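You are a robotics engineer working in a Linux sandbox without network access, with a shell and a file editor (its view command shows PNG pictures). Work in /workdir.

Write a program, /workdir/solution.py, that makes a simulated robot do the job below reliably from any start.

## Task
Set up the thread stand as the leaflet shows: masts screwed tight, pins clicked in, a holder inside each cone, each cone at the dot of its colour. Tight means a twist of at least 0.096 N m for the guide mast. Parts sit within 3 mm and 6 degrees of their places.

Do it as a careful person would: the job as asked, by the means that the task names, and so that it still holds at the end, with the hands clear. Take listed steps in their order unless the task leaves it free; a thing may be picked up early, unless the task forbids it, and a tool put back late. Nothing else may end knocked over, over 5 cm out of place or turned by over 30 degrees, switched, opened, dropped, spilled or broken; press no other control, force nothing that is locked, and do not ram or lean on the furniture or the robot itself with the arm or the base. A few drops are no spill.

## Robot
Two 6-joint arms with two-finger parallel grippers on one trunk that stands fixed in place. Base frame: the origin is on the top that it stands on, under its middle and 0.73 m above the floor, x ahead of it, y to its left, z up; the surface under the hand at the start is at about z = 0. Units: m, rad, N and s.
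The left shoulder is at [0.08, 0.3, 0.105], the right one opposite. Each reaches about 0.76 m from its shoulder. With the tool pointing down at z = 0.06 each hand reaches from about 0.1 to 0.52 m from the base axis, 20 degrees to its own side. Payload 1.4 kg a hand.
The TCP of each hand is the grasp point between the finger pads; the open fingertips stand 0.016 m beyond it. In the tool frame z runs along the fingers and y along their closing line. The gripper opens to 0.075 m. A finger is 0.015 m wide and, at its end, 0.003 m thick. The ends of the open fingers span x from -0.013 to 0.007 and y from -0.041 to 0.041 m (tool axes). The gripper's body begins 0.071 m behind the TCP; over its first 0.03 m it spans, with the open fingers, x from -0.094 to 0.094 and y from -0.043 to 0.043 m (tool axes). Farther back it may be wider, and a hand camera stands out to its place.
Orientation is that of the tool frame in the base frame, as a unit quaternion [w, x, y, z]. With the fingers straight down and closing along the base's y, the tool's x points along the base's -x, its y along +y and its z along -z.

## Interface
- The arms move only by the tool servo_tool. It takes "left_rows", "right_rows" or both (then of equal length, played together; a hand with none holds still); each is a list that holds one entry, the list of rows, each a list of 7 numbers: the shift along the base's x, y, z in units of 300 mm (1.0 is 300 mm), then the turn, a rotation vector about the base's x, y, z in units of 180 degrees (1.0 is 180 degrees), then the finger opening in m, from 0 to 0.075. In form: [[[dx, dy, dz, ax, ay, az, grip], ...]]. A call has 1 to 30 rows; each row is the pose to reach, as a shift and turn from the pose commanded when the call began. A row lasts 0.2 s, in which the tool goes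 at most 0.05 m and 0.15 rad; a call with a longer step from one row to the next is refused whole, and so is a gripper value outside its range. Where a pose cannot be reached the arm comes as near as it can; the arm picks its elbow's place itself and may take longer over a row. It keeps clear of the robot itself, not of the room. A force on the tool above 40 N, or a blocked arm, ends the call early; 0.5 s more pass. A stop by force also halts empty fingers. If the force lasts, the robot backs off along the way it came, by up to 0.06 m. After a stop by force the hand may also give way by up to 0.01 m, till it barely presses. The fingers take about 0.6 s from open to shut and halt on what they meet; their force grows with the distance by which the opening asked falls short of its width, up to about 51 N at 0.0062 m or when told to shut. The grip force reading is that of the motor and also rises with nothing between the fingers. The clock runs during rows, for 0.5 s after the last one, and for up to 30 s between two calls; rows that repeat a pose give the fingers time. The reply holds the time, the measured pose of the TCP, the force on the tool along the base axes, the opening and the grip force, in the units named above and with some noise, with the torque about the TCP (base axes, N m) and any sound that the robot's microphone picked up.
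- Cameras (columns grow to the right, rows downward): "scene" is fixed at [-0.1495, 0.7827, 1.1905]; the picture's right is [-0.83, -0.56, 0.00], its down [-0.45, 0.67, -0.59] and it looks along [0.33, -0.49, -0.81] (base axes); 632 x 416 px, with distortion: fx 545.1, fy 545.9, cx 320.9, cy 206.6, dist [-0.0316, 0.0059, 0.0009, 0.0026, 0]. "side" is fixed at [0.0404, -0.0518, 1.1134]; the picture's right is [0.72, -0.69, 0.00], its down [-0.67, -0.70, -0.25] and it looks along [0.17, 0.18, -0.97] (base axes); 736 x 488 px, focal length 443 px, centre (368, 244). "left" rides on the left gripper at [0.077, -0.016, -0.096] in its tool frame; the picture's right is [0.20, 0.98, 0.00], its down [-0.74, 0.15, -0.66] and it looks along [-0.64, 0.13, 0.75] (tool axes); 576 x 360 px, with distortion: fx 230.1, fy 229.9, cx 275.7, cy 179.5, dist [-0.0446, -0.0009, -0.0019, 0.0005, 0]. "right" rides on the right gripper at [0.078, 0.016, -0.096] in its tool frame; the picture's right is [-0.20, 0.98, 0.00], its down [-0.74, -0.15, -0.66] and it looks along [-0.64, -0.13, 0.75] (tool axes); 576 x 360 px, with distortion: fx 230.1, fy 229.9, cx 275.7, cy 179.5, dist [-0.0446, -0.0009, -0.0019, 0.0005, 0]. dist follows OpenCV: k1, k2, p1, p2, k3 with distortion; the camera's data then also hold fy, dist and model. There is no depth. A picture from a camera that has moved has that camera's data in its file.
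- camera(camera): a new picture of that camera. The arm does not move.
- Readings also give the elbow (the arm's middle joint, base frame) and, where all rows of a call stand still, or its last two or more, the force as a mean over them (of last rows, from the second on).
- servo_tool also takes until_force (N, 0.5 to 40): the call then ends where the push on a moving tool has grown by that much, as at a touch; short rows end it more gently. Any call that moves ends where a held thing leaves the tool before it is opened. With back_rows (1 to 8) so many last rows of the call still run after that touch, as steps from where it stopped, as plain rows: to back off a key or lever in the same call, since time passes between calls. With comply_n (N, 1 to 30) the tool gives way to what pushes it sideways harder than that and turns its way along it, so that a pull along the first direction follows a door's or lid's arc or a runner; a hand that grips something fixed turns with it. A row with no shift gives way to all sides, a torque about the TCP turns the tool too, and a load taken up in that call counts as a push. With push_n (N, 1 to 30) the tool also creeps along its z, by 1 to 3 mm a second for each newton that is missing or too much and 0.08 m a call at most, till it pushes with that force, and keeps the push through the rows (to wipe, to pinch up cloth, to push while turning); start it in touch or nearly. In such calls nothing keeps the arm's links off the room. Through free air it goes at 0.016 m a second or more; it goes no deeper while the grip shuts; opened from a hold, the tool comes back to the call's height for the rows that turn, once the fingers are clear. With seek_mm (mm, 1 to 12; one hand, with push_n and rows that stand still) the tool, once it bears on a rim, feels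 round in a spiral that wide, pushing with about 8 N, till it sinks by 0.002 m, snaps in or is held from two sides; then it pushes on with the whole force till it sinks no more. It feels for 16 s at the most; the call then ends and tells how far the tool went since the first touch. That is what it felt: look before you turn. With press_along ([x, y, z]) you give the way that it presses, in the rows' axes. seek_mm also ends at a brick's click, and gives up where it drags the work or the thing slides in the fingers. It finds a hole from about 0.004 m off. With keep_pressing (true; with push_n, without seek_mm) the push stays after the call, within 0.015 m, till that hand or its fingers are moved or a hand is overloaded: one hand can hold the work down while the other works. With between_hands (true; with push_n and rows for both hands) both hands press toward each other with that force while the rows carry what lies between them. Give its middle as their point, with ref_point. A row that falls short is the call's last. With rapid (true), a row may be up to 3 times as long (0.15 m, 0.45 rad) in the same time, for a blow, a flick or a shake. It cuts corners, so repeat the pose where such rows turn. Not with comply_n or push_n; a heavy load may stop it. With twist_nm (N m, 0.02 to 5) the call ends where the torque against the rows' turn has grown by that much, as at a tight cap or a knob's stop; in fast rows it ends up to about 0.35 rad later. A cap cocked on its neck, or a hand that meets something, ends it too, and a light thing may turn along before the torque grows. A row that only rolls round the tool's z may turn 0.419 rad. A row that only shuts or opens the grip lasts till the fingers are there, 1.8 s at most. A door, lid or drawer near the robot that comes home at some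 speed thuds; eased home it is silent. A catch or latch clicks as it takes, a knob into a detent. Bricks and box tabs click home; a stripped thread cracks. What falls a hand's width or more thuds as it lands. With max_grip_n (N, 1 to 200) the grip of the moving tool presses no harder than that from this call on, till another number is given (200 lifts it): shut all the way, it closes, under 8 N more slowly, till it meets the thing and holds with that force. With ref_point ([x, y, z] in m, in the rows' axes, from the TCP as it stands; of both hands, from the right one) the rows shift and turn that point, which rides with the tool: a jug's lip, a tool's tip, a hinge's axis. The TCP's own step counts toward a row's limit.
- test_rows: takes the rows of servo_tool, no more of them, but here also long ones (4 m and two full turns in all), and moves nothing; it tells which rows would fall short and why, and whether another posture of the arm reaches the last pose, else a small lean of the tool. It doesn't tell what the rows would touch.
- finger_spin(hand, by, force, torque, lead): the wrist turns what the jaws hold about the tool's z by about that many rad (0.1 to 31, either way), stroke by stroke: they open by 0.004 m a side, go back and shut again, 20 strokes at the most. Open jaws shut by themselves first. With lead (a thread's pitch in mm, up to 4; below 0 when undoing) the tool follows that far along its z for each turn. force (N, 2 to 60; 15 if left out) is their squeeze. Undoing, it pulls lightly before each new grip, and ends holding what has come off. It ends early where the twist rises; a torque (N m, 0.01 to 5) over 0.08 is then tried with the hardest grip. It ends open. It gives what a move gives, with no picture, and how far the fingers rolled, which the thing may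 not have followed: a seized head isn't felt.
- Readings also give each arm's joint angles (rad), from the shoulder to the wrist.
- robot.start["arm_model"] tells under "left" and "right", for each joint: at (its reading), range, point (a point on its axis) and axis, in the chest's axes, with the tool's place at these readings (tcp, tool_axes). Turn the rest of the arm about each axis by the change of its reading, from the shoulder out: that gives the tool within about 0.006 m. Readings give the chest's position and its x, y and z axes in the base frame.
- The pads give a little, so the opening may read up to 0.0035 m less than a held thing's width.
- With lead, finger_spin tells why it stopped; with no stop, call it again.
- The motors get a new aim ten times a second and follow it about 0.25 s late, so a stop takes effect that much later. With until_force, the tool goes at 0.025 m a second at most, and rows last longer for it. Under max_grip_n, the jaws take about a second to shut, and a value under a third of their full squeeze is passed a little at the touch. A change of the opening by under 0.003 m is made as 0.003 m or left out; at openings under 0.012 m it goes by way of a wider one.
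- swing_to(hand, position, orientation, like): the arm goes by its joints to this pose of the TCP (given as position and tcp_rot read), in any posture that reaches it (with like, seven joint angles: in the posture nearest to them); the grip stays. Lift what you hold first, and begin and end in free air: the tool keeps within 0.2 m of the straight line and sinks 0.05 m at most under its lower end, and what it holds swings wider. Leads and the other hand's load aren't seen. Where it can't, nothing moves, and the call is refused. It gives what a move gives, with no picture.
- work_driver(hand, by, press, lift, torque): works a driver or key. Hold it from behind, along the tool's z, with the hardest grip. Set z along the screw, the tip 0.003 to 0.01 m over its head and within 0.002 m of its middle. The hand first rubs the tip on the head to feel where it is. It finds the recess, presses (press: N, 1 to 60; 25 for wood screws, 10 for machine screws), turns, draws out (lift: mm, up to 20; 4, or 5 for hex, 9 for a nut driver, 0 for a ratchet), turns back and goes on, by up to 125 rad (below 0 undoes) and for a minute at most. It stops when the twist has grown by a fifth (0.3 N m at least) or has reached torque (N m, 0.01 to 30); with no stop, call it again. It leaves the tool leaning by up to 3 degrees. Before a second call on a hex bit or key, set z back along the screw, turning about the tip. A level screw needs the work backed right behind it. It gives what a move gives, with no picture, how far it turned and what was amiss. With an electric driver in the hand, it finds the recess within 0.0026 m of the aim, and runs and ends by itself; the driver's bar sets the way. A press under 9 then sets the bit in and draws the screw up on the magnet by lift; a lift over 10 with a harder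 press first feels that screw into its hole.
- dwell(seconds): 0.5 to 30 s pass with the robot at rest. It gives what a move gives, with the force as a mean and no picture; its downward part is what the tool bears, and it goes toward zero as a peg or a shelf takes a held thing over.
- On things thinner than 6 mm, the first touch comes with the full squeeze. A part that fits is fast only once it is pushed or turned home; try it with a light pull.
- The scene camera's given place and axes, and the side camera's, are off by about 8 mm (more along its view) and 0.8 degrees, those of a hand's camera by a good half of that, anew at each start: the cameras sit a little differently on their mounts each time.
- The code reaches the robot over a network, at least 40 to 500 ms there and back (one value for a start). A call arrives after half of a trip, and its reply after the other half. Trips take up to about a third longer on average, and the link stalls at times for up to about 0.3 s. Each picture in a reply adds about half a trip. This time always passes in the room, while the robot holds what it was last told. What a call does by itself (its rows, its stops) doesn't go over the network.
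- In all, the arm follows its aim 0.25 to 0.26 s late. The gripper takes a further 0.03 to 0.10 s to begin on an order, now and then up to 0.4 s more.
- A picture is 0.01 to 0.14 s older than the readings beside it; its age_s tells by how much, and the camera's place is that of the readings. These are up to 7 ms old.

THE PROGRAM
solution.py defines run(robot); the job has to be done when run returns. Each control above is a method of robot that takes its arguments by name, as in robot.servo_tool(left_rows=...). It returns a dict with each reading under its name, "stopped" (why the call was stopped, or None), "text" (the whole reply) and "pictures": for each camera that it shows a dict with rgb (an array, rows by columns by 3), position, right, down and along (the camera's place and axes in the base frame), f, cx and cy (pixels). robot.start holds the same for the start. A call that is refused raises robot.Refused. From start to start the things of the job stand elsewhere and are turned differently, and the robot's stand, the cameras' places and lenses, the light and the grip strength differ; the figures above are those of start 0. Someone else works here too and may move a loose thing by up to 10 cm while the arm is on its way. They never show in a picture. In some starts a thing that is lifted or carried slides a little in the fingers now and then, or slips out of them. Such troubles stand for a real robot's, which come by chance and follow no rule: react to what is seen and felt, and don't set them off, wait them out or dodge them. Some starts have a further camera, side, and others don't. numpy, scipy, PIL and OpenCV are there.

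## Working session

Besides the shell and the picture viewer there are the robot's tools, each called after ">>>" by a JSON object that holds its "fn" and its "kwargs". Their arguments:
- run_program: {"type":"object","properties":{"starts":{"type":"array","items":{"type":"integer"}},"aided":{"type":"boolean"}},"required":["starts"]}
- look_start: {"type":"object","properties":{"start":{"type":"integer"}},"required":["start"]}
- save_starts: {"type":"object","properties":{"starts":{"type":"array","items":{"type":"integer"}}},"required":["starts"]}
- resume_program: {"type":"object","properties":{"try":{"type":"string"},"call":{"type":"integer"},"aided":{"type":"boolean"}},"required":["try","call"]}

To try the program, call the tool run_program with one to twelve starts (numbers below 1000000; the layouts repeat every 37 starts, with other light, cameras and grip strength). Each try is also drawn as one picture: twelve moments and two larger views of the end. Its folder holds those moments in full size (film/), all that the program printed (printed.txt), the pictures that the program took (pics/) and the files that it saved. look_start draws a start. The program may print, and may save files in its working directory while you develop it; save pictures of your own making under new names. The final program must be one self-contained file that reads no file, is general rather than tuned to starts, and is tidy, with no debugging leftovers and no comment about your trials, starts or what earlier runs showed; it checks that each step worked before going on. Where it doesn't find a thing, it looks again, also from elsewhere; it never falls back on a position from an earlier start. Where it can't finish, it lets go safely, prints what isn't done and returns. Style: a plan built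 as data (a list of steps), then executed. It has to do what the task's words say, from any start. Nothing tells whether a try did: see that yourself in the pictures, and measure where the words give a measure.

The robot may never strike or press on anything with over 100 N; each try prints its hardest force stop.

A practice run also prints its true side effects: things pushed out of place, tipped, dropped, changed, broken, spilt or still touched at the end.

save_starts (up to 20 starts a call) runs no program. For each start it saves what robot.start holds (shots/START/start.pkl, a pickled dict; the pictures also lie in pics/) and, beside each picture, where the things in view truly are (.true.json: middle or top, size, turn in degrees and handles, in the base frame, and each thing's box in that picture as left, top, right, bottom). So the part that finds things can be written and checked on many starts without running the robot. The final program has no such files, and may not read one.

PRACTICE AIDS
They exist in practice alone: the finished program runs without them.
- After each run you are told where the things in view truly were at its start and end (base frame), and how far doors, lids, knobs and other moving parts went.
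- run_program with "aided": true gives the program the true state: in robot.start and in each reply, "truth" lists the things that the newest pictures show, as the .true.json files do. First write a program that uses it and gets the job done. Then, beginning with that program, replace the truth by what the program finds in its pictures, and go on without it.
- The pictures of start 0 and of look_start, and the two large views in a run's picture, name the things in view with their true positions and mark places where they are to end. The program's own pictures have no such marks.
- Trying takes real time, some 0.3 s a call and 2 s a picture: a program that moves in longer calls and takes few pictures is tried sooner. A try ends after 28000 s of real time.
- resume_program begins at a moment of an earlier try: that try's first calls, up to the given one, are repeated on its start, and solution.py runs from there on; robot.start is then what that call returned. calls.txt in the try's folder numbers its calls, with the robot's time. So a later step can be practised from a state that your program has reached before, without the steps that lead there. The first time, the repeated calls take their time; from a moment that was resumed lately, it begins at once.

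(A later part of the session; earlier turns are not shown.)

```bash
cd /workdir; wc -l src/*.py; cat tmp/cfg.txt; ls
```

```text
   117 src/a_head.py
    87 src/b_kin.py
   135 src/c_view.py
   471 src/d_model.py
   414 src/e_parts.py
   225 src/f_plan.py
   201 src/g_arm.py
   166 src/h_grasp.py
   143 src/i_look.py
   142 src/j_stock.py
   263 src/k_skills.py
   131 src/l_job.py
  2495 total
dict(resume='032_start50/ck08_339.pkl',exp='x2.py')
build.sh
pics
runs
shots
solution.py
src
start0
tmp
```

```bash
cd /workdir; cat src/a_head.py src/c_view.py src/d_model.py
```

```text
"""Sets up the thread stand: masts, pins, holders, cones and guide bar.

The arms' own readings are a few degrees off, so every picture of a hand's camera is
matched against the base plate, the grid of the mat and the hand's fingertips, and a
filter learns from that where the hands truly are. The parts are found in the same
pictures. The job is a list of steps; each is checked before the next one begins.
Units: m, rad, N.
"""
import copy
import functools
import itertools
from dataclasses import dataclass

import cv2
import numpy as np
from scipy.sparse.csgraph import dijkstra
from scipy.spatial.transform import Rotation

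HANDS = {"left": 1, "right": -1}
X, Y, Z = np.eye(3)
MM = 0.001


class Trouble(Exception):
    """An attempt did not work out; the step may be tried again."""


# ---------------------------------------------------------------- geometry

def unit(v):
    return v / np.maximum(np.linalg.norm(v, axis=-1, keepdims=True), 1e-12)


def length(v):
    return np.linalg.norm(v, axis=-1)


def dot(a, b):
    return np.sum(a * b, axis=-1)


def frame(position=(0, 0, 0), rotation=np.eye(3)):
    """A 4 x 4 pose, or a stack of them."""
    position, rotation = np.asarray(position, float), np.asarray(rotation, float)
    pose = np.zeros(np.broadcast_shapes(position.shape[:-1], rotation.shape[:-2]) + (4, 4))
    pose[..., :3, :3], pose[..., :3, 3], pose[..., 3, 3] = rotation, position, 1
    return pose


def turn(axis, angle):
    """The pose turned by angle about the coordinate axis 0, 1 or 2."""
    pose = frame(np.zeros(np.shape(angle) + (3,)))
    i, j = (axis + 1) % 3, (axis + 2) % 3
    pose[..., i, i] = pose[..., j, j] = np.cos(angle)
    pose[..., j, i] = np.sin(angle)
    pose[..., i, j] = -pose[..., j, i]
    return pose


def inverse(pose):
    back = np.swapaxes(pose[..., :3, :3], -1, -2)
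    return frame(-(back @ pose[..., :3, 3:])[..., 0], back)


def carry(pose, points):
    """Points given in the pose's own axes, in the outer frame."""
    return np.asarray(points, float) @ np.swapaxes(pose[..., :3, :3], -1, -2) + (
        pose[..., :3, 3] if np.ndim(points) == 1 else pose[..., None, :3, 3])


def twist(start, end):
    """The shift and the rotation vector that lead from one pose to another."""
    spin = Rotation.from_matrix(end[..., :3, :3] @ np.swapaxes(start[..., :3, :3], -1, -2))
    return np.concatenate([end[..., :3, 3] - start[..., :3, 3], spin.as_rotvec()], -1)


def nudge(pose, step):
    """The pose shifted by step[:3] and turned about its own origin by step[3:]."""
    step = np.asarray(step, float)
    return frame(pose[..., :3, 3] + step[..., :3],
                 Rotation.from_rotvec(step[..., 3:]).as_matrix() @ pose[..., :3, :3])


def moved(pose, shift):
    return frame(pose[..., :3, 3] + shift, pose[..., :3, :3])


def axis_frame(foot, axis):
    """A pose at foot with its z along axis."""
    axis = unit(np.asarray(axis, float))
    side = unit(np.cross(np.where(abs(axis[..., 2:]) > 0.7, Y, Z), axis))
    return frame(foot, np.stack([side, np.cross(axis, side), axis], -1))


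def angle_between(a, b):
    return np.arctan2(length(np.cross(a, b)), dot(a, b))


def lattice(*axes):
    """All combinations of the given values, one to a row."""
    return np.stack(np.meshgrid(*axes, indexing="ij"), -1).reshape(-1, len(axes))


def span(reach, step):
    """Values from -reach to reach, zero among them."""
    count = int(round(reach / step))
    return np.arange(-count, count + 1) * step


def radial(angle):
    return np.stack([np.cos(angle), np.sin(angle), 0 * angle], -1)


def circle(count):
    return radial(np.arange(count) * 2 * np.pi / count)


# ---------------------------------------------------------------- pictures

def chroma(log_rgb):
    """A colour without its brightness, as a complex number: its angle is the hue."""
    return log_rgb @ np.exp(2j * np.pi * np.arange(3) / 3)


class View:
    """One picture with its lens and the pose of its camera.

    depth tells for each pixel how far the sight is free of the things that are known.
    """

    def __init__(self, picture):
        self.raw = np.asarray(picture["rgb"])[..., :3].astype(np.uint8)
        self.focal = np.array([picture["f"], picture.get("fy", picture["f"])])
        self.centre = np.array([picture["cx"], picture["cy"]])
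        self.dist = np.array(picture.get("dist", np.zeros(5)), float)
        u, _, v = np.linalg.svd(np.array([picture["right"], picture["down"], picture["along"]]).T)
        self.pose = frame(picture["position"], u @ v)
        self.depth = np.zeros(self.raw.shape[:2], np.float32)
        self.depth[3:-3, 3:-3] = 9
        self.white = np.percentile(self.raw[::4, ::4].reshape(-1, 3), 95, axis=0)

    @property
    def rgb(self):
        """The colours, scaled so that white is 1."""
        return (self.raw + np.float32(2)) / np.float32(self.white + 2)

    @property
    def light(self):
        return np.log(self.rgb @ np.full(3, 1 / 3, np.float32))

    @property
    def whiteness(self):
        return cv2.GaussianBlur(np.minimum.reduce(cv2.split(self.rgb)), (0, 0), 0.6)

    @property
    def eye(self):
        return self.pose[:3, 3]

    def project(self, points):
        """Pixels of points; far outside the picture for what the lens does not take in."""
        local = (points - self.eye) @ self.pose[:3, :3]
        depth = np.maximum(local[..., 2], 1e-3)
        x, y = np.clip(local[..., 0] / depth, -2, 2), np.clip(local[..., 1] / depth, -1.5, 1.5)
        k1, k2, p1, p2, k3 = self.dist
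        r2 = x * x + y * y
        radial = 1 + np.minimum(r2, 3) * (k1 + np.minimum(r2, 3) * (k2 + np.minimum(r2, 3) * k3))
        bent = np.stack([x * radial + 2 * p1 * x * y + p2 * (r2 + 2 * x * x),
                         y * radial + 2 * p2 * x * y + p1 * (r2 + 2 * y * y)], -1)
        return bent * self.focal + self.centre

    def rays(self, pixels):
        flat = ((np.asarray(pixels, float) - self.centre) / self.focal).reshape(-1, 1, 2)
        flat = cv2.undistortPoints(flat, np.eye(3), self.dist)[:, 0]
        return unit(np.c_[flat, np.ones(len(flat))] @ self.pose[:3, :3].T)

    def on_level(self, pixels, z):
        """Where the rays of pixels meet the level z."""
        rays = self.rays(pixels)
        return self.eye + rays * ((z - self.eye[2]) / np.minimum(rays[:, 2:], -0.02))

    def gradient(self, points, normals):
        """Pixels that each point moves along its normal in the picture, per metre in space."""
        return np.stack([dot(self.project(points + 1e-5 * step) - self.project(points - 1e-5 * step), normals)
                         for step in (X, Y, Z)], -1) / 2e-5

    def across(self, points, along, toward):
        """Pixels of points on lines, and the lines' normals in the picture on the side of toward."""
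        pixels = self.project(points)
        tangents = unit(self.project(points + 1e-4 * along) - pixels)
        normals = tangents[..., ::-1] * [-1, 1]
        side = np.sign(dot(self.project(points + 1e-4 * toward) - pixels, normals))
        return pixels, normals * side[..., None]

    def sees(self, points):
        return sample(self.depth, self.project(points), cv2.INTER_NEAREST) > length(points - self.eye)

    def hide_hull(self, corners, grow):
        """Leave out the pixels of a convex body close to the camera."""
        hull = cv2.convexHull(np.round(self.project(corners)).astype(np.int32))
        cv2.fillConvexPoly(self.depth, hull, 0)
        cv2.polylines(self.depth, [hull], True, 0, 2 * grow + 1)

    def hide_behind(self, spheres):
        """Leave out what lies behind these spheres."""
        ahead = (spheres[:, :3] - self.eye) @ self.pose[:3, 2]
        spheres, ahead = spheres[ahead > 2 * spheres[:, 3]], ahead[ahead > 2 * spheres[:, 3]]
        ends, depth = length(spheres[:, :3] - self.eye) + 2 * spheres[:, 3], np.full_like(self.depth, 9)
        pixels, sizes = self.project(spheres[:, :3]), self.focal[0] * spheres[:, 3] / ahead
        for i in np.argsort(-ends):
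            cv2.circle(depth, np.round(pixels[i]).astype(int).tolist(), int(sizes[i]), ends[i], -1)
        self.depth = np.minimum(self.depth, depth)


def sample(image, pixels, how=cv2.INTER_LINEAR):
    """The image at any array of pixels, interpolated; zero outside it."""
    pixels = np.asarray(pixels, np.float32)
    count, width = pixels.size // 2, 1024
    rows = np.zeros(((count // width + 1) * width, 2), np.float32)
    rows[:count] = pixels.reshape(-1, 2)
    values = cv2.remap(image, rows.reshape(-1, width, 2), None, how)
    return values.reshape((-1,) + image.shape[2:])[:count].reshape(pixels.shape[:-1] + image.shape[2:])


def profiles(image, pixels, normals, reach, smear=0.0):
    """The image along each normal in quarter pixels, averaged sideways by smear pixels."""
    steps = span(reach, 0.25)[:, None, None] * normals[:, None, None]
    sideways = span(smear, 1.5)[:, None] * (normals[:, ::-1] * [-1, 1])[:, None, None]
    return sample(image, pixels[:, None, None] + steps + sideways).mean(2)


def peaks(response):
    """The offset in pixels and the height of the strongest peak in each profile."""
    offsets = (np.arange(response.shape[1]) - response.shape[1] // 2) * 0.25
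    best, height = response.argmax(1), response.max(1)
    weight = np.clip(response - 0.5 * height[:, None], 0, None) * (abs(offsets - offsets[best, None]) < 2)
    inside = (best > 0) & (best < len(offsets) - 1)
    return weight @ offsets / (weight.sum(1) + 1e-9), height * inside


def find_edges(image, pixels, normals, reach):
    """The steps from bright to dark along the normals: offsets and heights."""
    values = profiles(image, pixels, normals, reach + 0.5)
    return peaks(values[:, :-4] - values[:, 4:])


def find_ridges(image, pixels, normals, reach):
    """The thin bright lines across the normals: offsets and heights."""
    values = profiles(image, pixels, normals, reach + 2, smear=3)
    before, middle, after = values[:, :-16], values[:, 8:-8], values[:, 16:]
    return peaks(middle - (before + after) / 2 - abs(before - after) / 4)


# ---------------------------------------------------------------- the plate, the mat and the hand
# The plate's frame lies in the middle of its top, x toward the studs. The mat's lies in its middle.

MAT_TOP, MAT_HALF = 0.009, np.array([0.165, 0.44])
MAT_GRID, GRID_START = 0.05, 0.4253
PLATE_TOP, PLATE_HALF = 0.027, np.array([0.06, 0.18])
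STATIONS = np.arange(-2, 3) * 0.068
DOTS = np.array([[-0.04885, y, 0.0002] for y in STATIONS])
HOLES = np.array([[-0.0119, y, -0.00015] for y in STATIONS])
DOT_RADIUS, HOLE_RADIUS = 0.00665, 0.00407
STUDS = np.array([[0.042, y, 0] for y in (-0.15, 0.15)])
OPEN = 0.075

# A finger in the tool's frame, y counted from its pad: level z, front x, back x, thickness.
FINGER = np.array([[16, 5, -7, 3], [0, 5, -25, 7], [-20, 5, -42, 13], [-40, 5, -68, 25], [-50, 5, -95, 32],
                   [-66, 5, -95, 32]]) * MM
# The outline of a fingertip as the hand's camera sees it, from the pad's back to the outer side.
FINGERTIP = np.array([[-15.2, 0.1, 4], [-5.2, 0.1, 14.7], [4.4, 0.3, 15.1], [5.6, 2.5, 15.2], [5.7, 5.2, 0]]) * MM


@dataclass
class Marks:
    """Points on the lines of a body, with the lines' direction and the way across them."""
    points: np.ndarray
    along: np.ndarray
    across: np.ndarray

    def __add__(self, other):
        return Marks(np.r_[self.points, other.points], np.r_[self.along, other.along],
                     np.r_[self.across, other.across])

    def where(self, keep):
        return Marks(self.points[keep], self.along[keep], self.across[keep])

    def at(self, pose):
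        return Marks(carry(pose, self.points), self.along @ pose[:3, :3].T, self.across @ pose[:3, :3].T)


def join(marks):
    first, *rest = marks
    return sum(rest, first)


def line_marks(start, end, across, pitch, trim=0.0):
    start, end = np.asarray(start, float), np.asarray(end, float)
    along, size = unit(end - start), length(end - start)
    count = max(1, int((size - 2 * trim) / pitch))
    places = trim + (np.arange(count) + 0.5) * (size - 2 * trim) / count
    return Marks(start + places[:, None] * along, np.tile(along, (count, 1)), np.tile(across, (count, 1)))


def ring_marks(middles, radius, count=16):
    """Circles, the way across pointing inward."""
    ring = circle(count)
    return join(Marks(middle + radius * ring, np.cross(Z, ring), -ring) for middle in middles)


def rectangle_marks(half, pitch, z=0.0):
    """A rectangle's sides, the way across pointing outward."""
    corners = np.array([[1, -1, 0], [1, 1, 0], [-1, 1, 0], [-1, -1, 0]]) * np.r_[half, 0] + z * Z
    return join(line_marks(a, b, unit(np.cross(b - a, Z)), pitch, 3 * MM)
                for a, b in zip(corners, np.roll(corners, -1, 0)))


def box_corners(low, high):
    return lattice(*zip(low, high))


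PLATE_PRINT = ring_marks(DOTS, DOT_RADIUS)
PLATE_BORES = ring_marks(HOLES, HOLE_RADIUS)
PLATE_OUTLINE = rectangle_marks(PLATE_HALF, 5 * MM)
MAT_LINES = join([line_marks([x, -0.43, 0], [x, 0.43, 0], X, 0.01) for x in span(0.15, MAT_GRID)]
                 + [line_marks([-0.15, y, 0], [0.15, y, 0], Y, 0.01) for y in np.arange(18) * MAT_GRID - GRID_START])


def fingertip_marks(opening):
    marks = []
    for side in (1, -1):
        outline = (FINGERTIP + Y * opening / 2) * [1, side, 1]
        inward = np.array([Y * side, Y * side, -Z, -Y * side])
        marks += [line_marks(a, b, way, 1.5 * MM, 0.8 * MM) for a, b, way in zip(outline, outline[1:], inward)]
    return join(marks)


def hand_hulls(opening):
    """Convex pieces that make up what the hand's own camera sees of the hand."""
    pieces = [box_corners([-0.095, -0.062, -0.088], [0.014, 0.062, -0.054])]
    for side, pair in itertools.product((1, -1), zip(FINGER, FINGER[1:])):
        pieces.append(np.concatenate([box_corners([back, opening / 2, z], [front, opening / 2 + thick, z])
                                      for z, front, back, thick in pair]) * [1, side, 1])
    return pieces


def level_pose(x, y, yaw, z):
    return moved(turn(2, yaw), np.stack(np.broadcast_arrays(x, y, z), -1))


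def within(pose, half, points, margin=0.0):
    """Whether points lie over the rectangle with this pose and half size."""
    return (abs(carry(inverse(pose), points)[..., :2]) < half + margin).all(-1)


# ---------------------------------------------------------------- where the hands truly are

@dataclass
class Stance:
    """An arm as read: joint angles, the way each joint last moved, the load and the opening."""
    q: np.ndarray
    heading: np.ndarray
    load: float = 0.0
    opening: float = OPEN


# What makes an arm's readings wrong: usual value and spread, joint by joint.
ARM_ERRORS = {
    "offset": (0, 0.025),
    "sag": (np.array([0, 1, 0.7, 10, 14, 14]) * 1e-3, np.array([0.1, 0.6, 1, 5, 8, 8]) * 1e-3),
    "slack": (np.array([-2.5, -1, -0.4, -0.8, -1.6, -1.8]) * 1e-3, 0.8e-3),
    "local": (0, np.array([0.9, 0.6, 0.6, 1, 1.2, 1.5]) * 1e-3),
    "mount": (0, np.array([0.005] * 3 + [0.008] * 3)),
< truncated lines 373-442 >
...f[hand, name] for name, factor in self.causes(hand, stance).items())

    def true_joints(self, hand, stance):
        return stance.q + self.joint_error(hand, stance)

    def mount(self, hand):
        return nudge(self.mounts[hand], self[hand, "mount"])

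    def camera(self, hand, stance):
        return self.stand @ forward(hand, self.true_joints(hand, stance)) @ self.mount(hand)

    def arrive(self, hand, q):
        """Let the error that belongs to one posture fade on the way to another."""
        at, keep = self.at[hand, "local"], 0.95 * self.nearness(hand, q)
        self.state[at] *= keep
        self.cover[at] *= keep
        self.cover[:, at] *= keep
        self.cover[at, at] += np.diag((1 - keep ** 2) * ARM_ERRORS["local"][1] ** 2)
        self.last_seen[hand] = q

    def levers(self, hand, stance):
        """How the state moves the camera against each body: a twist about the camera per element."""
        frames = self.stand @ links(hand, self.true_joints(hand, stance))
        eye = (frames[6] @ self.mount(hand))[:3, 3]
        hand_lever = np.zeros((6, len(self.state)))
        hand_lever[:, self.at[hand, "mount"]] = np.kron(np.eye(2), frames[6, :3, :3])
        mat_lever = hand_lever.copy()
        for name, factor in self.causes(hand, stance).items():
            mat_lever[:, self.at[hand, name]] = joint_twists(frames, eye) * factor
        mat_lever[:, self.at["stand"]] = point_lever(eye - self["stand"][:3])
        plate_lever = mat_lever.copy()
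        plate_lever[:, self.at["plate"]] = -point_lever(eye - self.plate[:3, 3])[:, [0, 1, 5]]
        return {"hand": hand_lever, "mat": mat_lever, "plate": plate_lever}

    def doubt(self, hand, stance):
        """By what angle the sight of the hand's camera may be off."""
        lever = self.levers(hand, stance)["plate"] * np.c_[[4, 4, 4, 1, 1, 1]]
        return np.sqrt(np.trace(lever @ self.cover @ lever.T) / 3)

    def centre_mat(self, views):
        """Shift the mat by whole squares to where the pictures show it."""
        squares = lattice(span(0.4, MAT_GRID / 2), span(0.7, MAT_GRID / 2), [0])
        points, votes = carry(self.mat, squares), 0
        for view in views:
            colours = sample(cv2.blur(view.rgb, (3, 3)), view.project(points)) + 1e-3
            plain = view.sees(points) & (length(points - view.eye) < 0.5) & ~self.behind_plate(view, points)
            votes = votes + plain * (mat_coloured(colours) - 0.6)
        shifts = lattice(span(0.2, MAT_GRID), span(0.2, MAT_GRID), [0])
        scores = [votes[within(frame(shift), MAT_HALF, squares)].sum() for shift in shifts]
        self.mat = self.mat @ frame(shifts[np.argmax(scores)])

    def behind_plate(self, view, points):
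        sight = view.eye + (points - view.eye) * (PLATE_TOP - view.eye[2]) / (MAT_TOP - view.eye[2])
        return within(self.plate, PLATE_HALF, sight, 4 * MM) | within(self.plate, PLATE_HALF, points, 4 * MM)

    def fit(self, view, hand, stance, measure, reaches):
        """Correct the state by what measure(reach) finds in the picture.

        It yields a body, points of it, their normals in the picture, the offsets in pixels
        at which they are found, and the spread of those.
        """
        before = self.state.copy()
        for reach in reaches:
            view.pose = self.camera(hand, stance)
            levers = self.levers(hand, stance)
            slopes, misses, spreads = [np.zeros((0, len(before)))], [[]], [[]]
            for body, points, normals, offsets, spread in measure(reach):
                pull = view.gradient(points, normals)
                slopes.append(-np.c_[pull, np.cross(points - view.eye, pull)] @ levers[body])
                misses.append(offsets)
                spreads.append(np.full(len(points), spread))
            slope, miss, spread = np.concatenate(slopes), np.concatenate(misses), np.concatenate(spreads)
            total = miss + slope @ (self.state - before)
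            for scale in (0.5, 0.25, 0.15):
                weight = 1 / (1 + (miss / (scale * reach)) ** 2) ** 2 / spread ** 2
                cover = np.linalg.solve(np.eye(len(before)) + self.cover @ (slope.T * weight) @ slope, self.cover)
                self.state = before + cover @ (slope.T @ (weight * total))
                miss = total - slope @ (self.state - before)
        self.cover = (cover + cover.T) / 2
        view.pose = self.camera(hand, stance)

    def plate_edges(self, view, reach):
        outline = PLATE_OUTLINE.at(self.plate)
        marks = (PLATE_PRINT + PLATE_BORES).at(self.plate) + outline.where(
            dot(view.eye - outline.points, outline.across) < 0)
        pixels, normals = view.across(marks.points, marks.along, marks.across)
        offsets, steps = find_edges(view.whiteness, pixels, normals, reach)
        bright = sample(view.whiteness, pixels + (offsets[:, None] - 2) * normals)
        seen = view.sees(marks.points) & (length(marks.points - view.eye) < 0.5)
        good = seen & (steps > 0.12 * bright) & (bright > 0.45)
        view.plate_seen, view.plate_met = seen.sum(), (good & (abs(offsets) < 1)).sum()
        return "plate", marks.points[good], normals[good], offsets[good], 1.0

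    def mat_lines(self, view, reach):
        marks = MAT_LINES.at(self.mat)
        marks = marks.where(view.sees(marks.points) & ~self.behind_plate(view, marks.points)
                            & (length(marks.points - view.eye) < 0.42))
        pixels, normals = view.across(marks.points, marks.along, marks.across)
        offsets, heights = find_ridges(view.light, pixels, normals, reach)
        tint = profiles(view.rgb, pixels, normals, 4, smear=3) + 1e-3
        good = (heights > 0.04) & (heights < 0.45) & mat_coloured(tint).all(1)
        view.mat_seen, view.mat_met = mat_coloured(tint).all(1).sum(), (good & (abs(offsets) < 1)).sum()
        return "mat", marks.points[good], normals[good], offsets[good], 1.5

    def fingertips(self, view, hand, stance, reach):
        marks = fingertip_marks(stance.opening).at(view.pose @ inverse(self.mount(hand)))
        pixels, normals = view.across(marks.points, marks.along, marks.across)
        offsets, steps = find_edges(view.whiteness, pixels, normals, reach)
        behind = view.on_level(pixels - 4 * normals, PLATE_TOP)
        bright = sample(view.whiteness, pixels + (offsets[:, None] - 2.5) * normals)
        good = within(self.plate, PLATE_HALF, behind, -4 * MM) & (steps > 0.15 * bright)
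        return "hand", marks.points[good], normals[good], offsets[good], 1.5


def mat_coloured(rgb):
    red, green, blue = np.moveaxis(np.log(rgb), -1, 0)
    return (red - green > 0.06) & (red - green < 0.45) & (abs(green - blue - 0.02) < 0.2) & (green < -0.35)


def spots_on_white(view):
    """Round dark or coloured spots on a bright ground: their pixels and colours against that ground."""
    rgb, whiteness = view.rgb, view.whiteness
    ground = cv2.morphologyEx(whiteness, cv2.MORPH_CLOSE, cv2.getStructuringElement(cv2.MORPH_ELLIPSE, (41, 41)))
    dark = (whiteness < 0.68 * ground) & (ground > 0.5)
    count, labels, stats, middles = cv2.connectedComponentsWithStats(dark.astype(np.uint8))
    pixels, tints = [], []
    for label in range(1, count):
        left, top, width, height, area = stats[label]
        if not 4 <= area <= 1500 or not sample(view.depth, middles[label]):
            continue
        rows, columns = np.nonzero(labels[top:top + height, left:left + width] == label)
        small, large = np.linalg.eigvalsh(np.cov(columns, rows) + np.eye(2) / 12)
        if area < 0.9 * 4 * np.pi * np.sqrt(small * large) or large > 9 * small:
            continue
        around = middles[label] + circle(16)[:, :2] * (np.array([width, height]) * 0.6 + 3)
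        pixels.append(middles[label])
        tints.append(np.log(sample(rgb, middles[label]) / np.median(sample(rgb, around) + 1e-3, 0)))
    return np.reshape(pixels, (-1, 2)), np.reshape(tints, (-1, 3))


def match_plate(view, hues):
    """Find the plate's dots and holes anywhere in a picture.

    Gives the plate's place, the points that were found, their pixels and the hues of the
    dots, or None. While hues is None all five dots have to show.
    """
    pixels, tints = spots_on_white(view)
    colours = chroma(tints)
    spots = view.on_level(pixels, PLATE_TOP)[:, :2] @ [1, 1j]
    points = np.r_[DOTS, HOLES]
    model = points[:, :2] @ [1, 1j]
    alike = (abs(colours) > 0.3)[None] | (np.arange(10) >= 5)[:, None]
    if hues is not None:
        alike[:5] &= abs(np.angle(colours[None] / hues[:, None])) < 0.45
    best, most = None, 0
    for (i, a), (j, b) in itertools.combinations(np.argwhere(alike[:5]), 2):
        scale = (spots[b] - spots[a]) / (model[j] - model[i]) if i != j else 0
        if not 0.85 < abs(scale) < 1.18:
            continue
        gaps = np.where(alike, abs((spots[a] + scale * (model - model[i]))[:, None] - spots), 1)
        found = gaps.min(1) < 0.013
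        score = np.sum(1 - gaps.min(1)[found] / 0.03)
        if score > most and (found[:5].all() and found[5:].sum() > 1 if hues is None else found.sum() > 2):
            middle, which = spots[a] - scale * model[i], gaps.argmin(1)
            place = [middle.real, middle.imag, np.angle(scale)]
            best, most = (place, points[found], pixels[which[found]], colours[which[:5]]), score
    return best


def match_grid(view, plate):
    """The place of the mat that fits the lines in a picture best, up to whole squares."""
    ridge = cv2.GaussianBlur(view.light, (0, 0), 0.8) - cv2.GaussianBlur(view.light, (0, 0), 2.5)
    on_mat = mat_coloured(cv2.blur(view.rgb, (3, 3))) & (view.depth > 1)
    rows, columns = np.nonzero(cv2.erode(on_mat.astype(np.uint8), np.ones((7, 7), np.uint8)))
    points = view.on_level(np.c_[np.r_[columns, 0], np.r_[rows, 0]], MAT_TOP)[:-1]
    keep = (length(points - view.eye) < 0.35) & ~within(plate, PLATE_HALF, points, 0.02)
    weights = np.clip(ridge[rows, columns][keep], -0.05, 0.05)
    places = (points[keep, :2] - plate[:2, 3]) @ [1, 1j]

    def best_phase(values):
        bins = (values / MAT_GRID * 25 % 25).astype(int) % 25
        votes = np.bincount(bins, weights, 25) / np.sqrt(np.bincount(bins, minlength=25) + 20)
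        return votes.max(), (votes.argmax() + 0.5) * MAT_GRID / 25

    fits = [(*best_phase(turned.real), *best_phase(turned.imag), yaw)
            for yaw in span(0.5, 0.006) for turned in [places * np.exp(-1j * yaw)]]
    _, x, _, y, yaw = max(fits, key=lambda fit: fit[0] + fit[2])
    return np.r_[plate[:2, 3] + carry(turn(2, yaw), [x, y + GRID_START % MAT_GRID, 0])[:2], yaw]


class Eyes:
    """Takes in the pictures of the hands' cameras and keeps the locator true."""

    def __init__(self, start):
        self.lenses = {hand: View(start["pictures"][hand]) for hand in HANDS}
        self.locator = Locator({hand: inverse(read_pose(start, hand)) @ self.lenses[hand].pose for hand in HANDS})
        self.dot_colours = None
        self.whites = {}

    def hide_near(self, view, hand, hulls):
        """Leave out bodies that ride with the hand."""
        tool = view.pose @ inverse(self.locator.mount(hand))
        for hull in hulls:
            view.hide_hull(carry(tool, hull), 4 if hand in self.whites else 8)

    def lens(self, hand, opening):
        """A view from the origin that tells which way the hand's camera can see."""
        lens = self.lenses[hand]
        lens.pose, lens.depth[12:-12, 12:-12] = np.eye(4), 9
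        self.hide_near(lens, hand, hand_hulls(opening))
        return lens

    def take_in(self, view, hand, stance, spheres, held=()):
        """Give the view its true pose, and tell whether that could be done.

        spheres: what may stand in the way. held: hulls of what the hand holds, in the tool's frame.
        """
        locator = self.locator
        locator.arrive(hand, stance.q)
        locator.loosen_plate(0.1 * MM, 0.0005)
        view.pose = locator.camera(hand, stance)
        view.plate_seen = view.plate_met = view.mat_seen = view.mat_met = 0
        self.hide_near(view, hand, hand_hulls(stance.opening))
        view.hide_behind(spheres)
        view.depth_to_held = view.depth.copy()
        self.hide_near(view, hand, held)
        view.white = self.whites.get(hand, view.white)
        if locator.doubt(hand, stance) > 0.012:
            self.find_plate(view, hand, stance, anew=not self.whites)
        if locator.doubt(hand, stance) > 0.025 or not (hand in self.whites or view.plate_met):
            return False
        if hand not in self.whites:
            points = carry(locator.plate, lattice(span(0.05, 0.005), span(0.17, 0.005), [0]))
            colours = sample(view.raw, view.project(points[view.sees(points)]))
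            view.white = self.whites[hand] = np.median(colours[colours.sum(1) >= np.median(colours.sum(1))], 0)

        def measure(reach, plate=True):
            if plate:
                yield locator.plate_edges(view, reach)
            if locator.mat is not None:
                yield locator.mat_lines(view, reach)
            if not held and stance.opening > 0.06:
                yield locator.fingertips(view, hand, stance, max(reach * 1.5, 3))

        before, reaches, gridless = locator.remember(), (7, 5, 3, 2.5), locator.mat is None
        if gridless:
            locator.mat = level_pose(*match_grid(view, locator.plate), MAT_TOP)
        locator.fit(view, hand, stance, measure, reaches)
        if gridless and view.mat_met < max(40, 0.5 * view.mat_seen):
            locator.recall(before)
            locator.fit(view, hand, stance, measure, reaches)
        elif view.plate_seen > 40 and view.plate_met < 0.3 * view.plate_seen:
            locator.recall(before)
            locator.fit(view, hand, stance, lambda reach: measure(reach, plate=False), reaches)
            self.find_plate(view, hand, stance, anew=True)
        return True

    def find_plate(self, view, hand, stance, anew):
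        """Look for the plate all over the picture and fit to it; anew: it may be anywhere."""
        locator = self.locator
        match = match_plate(view, self.dot_colours)
        if match is None:
            return
        place, points, pixels, colours = match
        before = locator.remember()
        if anew:
            locator.restart_plate(place)

        def spots(reach):
            for normal in np.eye(2):
                true = carry(locator.plate, points)
                yield "plate", true, np.tile(normal, (len(true), 1)), (pixels - view.project(true)) @ normal, 3.0

        locator.fit(view, hand, stance, spots, (200, 50, 20))
        locator.fit(view, hand, stance, lambda reach: [locator.plate_edges(view, reach)], (5, 3))
        if view.plate_met < max(40, 0.4 * view.plate_seen):
            locator.recall(before)
            view.pose, view.plate_met = locator.camera(hand, stance), 0
        elif self.dot_colours is None:
            self.dot_colours = colours
```

```bash
cd /workdir; sed -n 112,195p src/d_model.py; cat src/b_kin.py
```

```text
# What makes an arm's readings wrong: usual value and spread, joint by joint.
ARM_ERRORS = {
    "offset": (0, 0.025),
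    "sag": (np.array([0, 1, 0.7, 10, 14, 14]) * 1e-3, np.array([0.1, 0.6, 1, 5, 8, 8]) * 1e-3),
    "slack": (np.array([-2.5, -1, -0.4, -0.8, -1.6, -1.8]) * 1e-3, 0.8e-3),
    "local": (0, np.array([0.9, 0.6, 0.6, 1, 1.2, 1.5]) * 1e-3),
    "mount": (0, np.array([0.005] * 3 + [0.008] * 3)),
}
LOCAL_RANGE = 0.3


def point_lever(offset):
    """How a twist about a point moves what lies at offset from it."""
    return np.block([[np.eye(3), np.cross(offset, np.eye(3))], [np.zeros((3, 3)), np.eye(3)]])


class Locator:
    """One Kalman filter for the poses of plate and robot and for the errors of both arms.

    The mat stays where it is first seen: all else is reckoned from it.
    """

    def __init__(self, mounts):
        self.mounts = mounts
        blocks = {"plate": (np.zeros(3), 0.1), "stand": (np.zeros(6), np.array([0.03, 0.03, 0.003, 0.015, 0.015, 0.06]))}
        blocks.update({(hand, name): (np.zeros(6) + usual, spread)
                       for hand in HANDS for name, (usual, spread) in ARM_ERRORS.items()})
        ends = np.cumsum([len(usual) for usual, _ in blocks.values()])
        self.at = {key: slice(end - len(blocks[key][0]), end) for key, end in zip(blocks, ends)}
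        self.state = np.concatenate([usual for usual, _ in blocks.values()])
        self.cover = np.diag(np.concatenate([0 * usual + spread for usual, spread in blocks.values()]) ** 2)
        self.mat = None
        self.last_seen = {hand: np.zeros(6) for hand in HANDS}

    def __getitem__(self, key):
        return self.state[self.at[key]]

    @property
    def plate(self):
        return level_pose(*self["plate"], PLATE_TOP)

    @property
    def stand(self):
        """The robot's base frame, which is not quite level."""
        return nudge(np.eye(4), self["stand"])

    def floor(self, points):
        """The level of what lies under points."""
        return np.where(within(self.plate, PLATE_HALF, points), PLATE_TOP,
                        np.where(within(self.mat, MAT_HALF, points), MAT_TOP, 0.0))

    def restart_plate(self, place):
        """Forget what was known of the plate's pose and begin again from place."""
        at = self.at["plate"]
        self.state[at] = place
        self.cover[at], self.cover[:, at] = 0, 0
        self.loosen_plate(0.1, 0.3)

    def remember(self):
        return self.state.copy(), self.cover.copy(), self.mat

    def recall(self, memory):
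        self.state, self.cover, self.mat = memory[0].copy(), memory[1].copy(), memory[2]

    def loosen_plate(self, shift, angle):
        self.cover[self.at["plate"], self.at["plate"]] += np.diag([shift, shift, angle]) ** 2

    def nearness(self, hand, q):
        return np.exp(-length(q - self.last_seen[hand]) / LOCAL_RANGE)[..., None]

    def causes(self, hand, stance):
        """The factor that goes with each kind of joint error."""
        return {"offset": np.ones(6), "sag": weight_torques(hand, stance.q, stance.load), "slack": stance.heading,
                "local": self.nearness(hand, stance.q) * np.ones(6)}

    def joint_error(self, hand, stance):
        return sum(factor * self[hand, name] for name, factor in self.causes(hand, stance).items())

    def true_joints(self, hand, stance):
        return stance.q + self.joint_error(hand, stance)

    def mount(self, hand):
# ---------------------------------------------------------------- kinematics
# Joints, the same for both arms: yaw, shoulder, elbow, wrist pitch, wrist tilt, roll.

UPPER_ARM, FOREARM, WRIST = 0.264, np.array([0.245, 0, 0.06]), 0.074
SHOULDER_OUT = 0.02
FLANGE = turn(1, np.pi) @ frame([0.044, 0, 0.1662])
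LOWEST = np.array([-2.5, -1.53, 0.035, -1.536, -1.53, -2.059])
HIGHEST = np.array([2.5, 2.05, 3.05, 1.536, 1.53, 2.059])
JOINT_AXES = (2, 1, 1, 1, 0, 2)


def arm_root(hand):
    return np.array([0.06, 0.3 * HANDS[hand], 0.105])


def links(hand, q):
    """The frames behind the six joints and the tool's frame, for a stack of postures."""
    q = np.asarray(q, float) - [0, 0, np.pi / 2, np.pi / 2, 0, 0]
    steps = (arm_root(hand), X * SHOULDER_OUT, Z * UPPER_ARM, FOREARM, -Z * WRIST, 0 * Z)
    pose, frames = np.eye(4), []
    for joint, (step, axis) in enumerate(zip(steps, JOINT_AXES)):
        link = turn(axis, q[..., joint])
        link[..., :3, 3] = step
        pose = pose @ link
        frames.append(pose)
    return np.stack(frames + [pose @ FLANGE], -3)


def forward(hand, q):
    return links(hand, q)[..., 6, :, :]


def posture(hand, tool):
    """The elbow-up joint angles for tool poses; NaN where they are too far away."""
    flange = tool @ inverse(FLANGE)
    wrist = flange[..., :3, 3] - arm_root(hand)
    yaw = np.arctan2(wrist[..., 1], wrist[..., 0])
    m = turn(2, -yaw) @ flange
    tilt = -np.arcsin(np.clip(m[..., 1, 2], -1, 1))
    pitch = np.arctan2(m[..., 0, 2], m[..., 2, 2])
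    roll = np.arctan2(m[..., 1, 0], m[..., 1, 1])
    out = length(wrist[..., :2]) - SHOULDER_OUT + WRIST * np.sin(pitch)
    up = wrist[..., 2] + WRIST * np.cos(pitch)
    fore = length(FOREARM)
    with np.errstate(invalid="ignore"):
        bend = np.arccos((out ** 2 + up ** 2 - UPPER_ARM ** 2 - fore ** 2) / (2 * UPPER_ARM * fore))
    shoulder = np.arctan2(out, up) - np.arctan2(fore * np.sin(bend), UPPER_ARM + fore * np.cos(bend))
    elbow = bend + np.arctan2(FOREARM[2], FOREARM[0])
    return np.stack([yaw, shoulder, elbow, pitch + np.pi - shoulder - elbow, tilt, roll], -1)


def joint_room(q):
    """How far postures are from the nearest joint limit, a stretched elbow counting as one."""
    room = np.minimum(q - LOWEST - [0, 0, 0.5, 0, 0, 0], HIGHEST - q).min(-1)
    return np.nan_to_num(room, nan=-1)


def joint_twists(frames, point):
    """Shift of point and turn per radian of each joint: 6 x 6, a joint to a column."""
    axes = np.stack([frames[..., j, :3, axis] for j, axis in enumerate(JOINT_AXES)], -2)
    shifts = np.cross(axes, point[..., None, :] - frames[..., :6, :3, 3])
    return np.swapaxes(np.concatenate([shifts, axes], -1), -1, -2)


def weight_torques(hand, q, load):
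    """The torque of the arm's weight, and of load kg in the hand, about each joint."""
    frames = links(hand, q)
    at = frames[..., :3, 3]
    masses = ((1, (at[..., 1, :] + at[..., 2, :]) / 2, 1.2), (2, (at[..., 2, :] + at[..., 3, :]) / 2, 1.0),
              (3, (at[..., 3, :] + at[..., 4, :]) / 2, 0.45), (4, at[..., 4, :], 0.4),
              (5, at[..., 4, :] + 0.07 * frames[..., 6, :3, 2], 0.7), (5, at[..., 6, :], load))
    return sum(-9.81 * mass * joint_twists(frames, middle)[..., 2, :] * (np.arange(6) <= link)
               for link, middle, mass in masses)


def read_pose(reply, hand):
    w, *xyz = reply[hand + "_tcp_rot"]
    return frame(reply[hand + "_position"], Rotation.from_quat([*xyz, w]).as_matrix())


def leaning_tool(hand, position, lean=0.0, yaw=0.0):
    """The tool pointing down, leant outward from the arm's root and rolled by yaw."""
    away = np.asarray(position) - arm_root(hand)
    spin = turn(2, np.arctan2(away[1], away[0])) @ turn(1, -lean) @ turn(2, yaw) @ turn(1, np.pi)
    return moved(spin, position)
```

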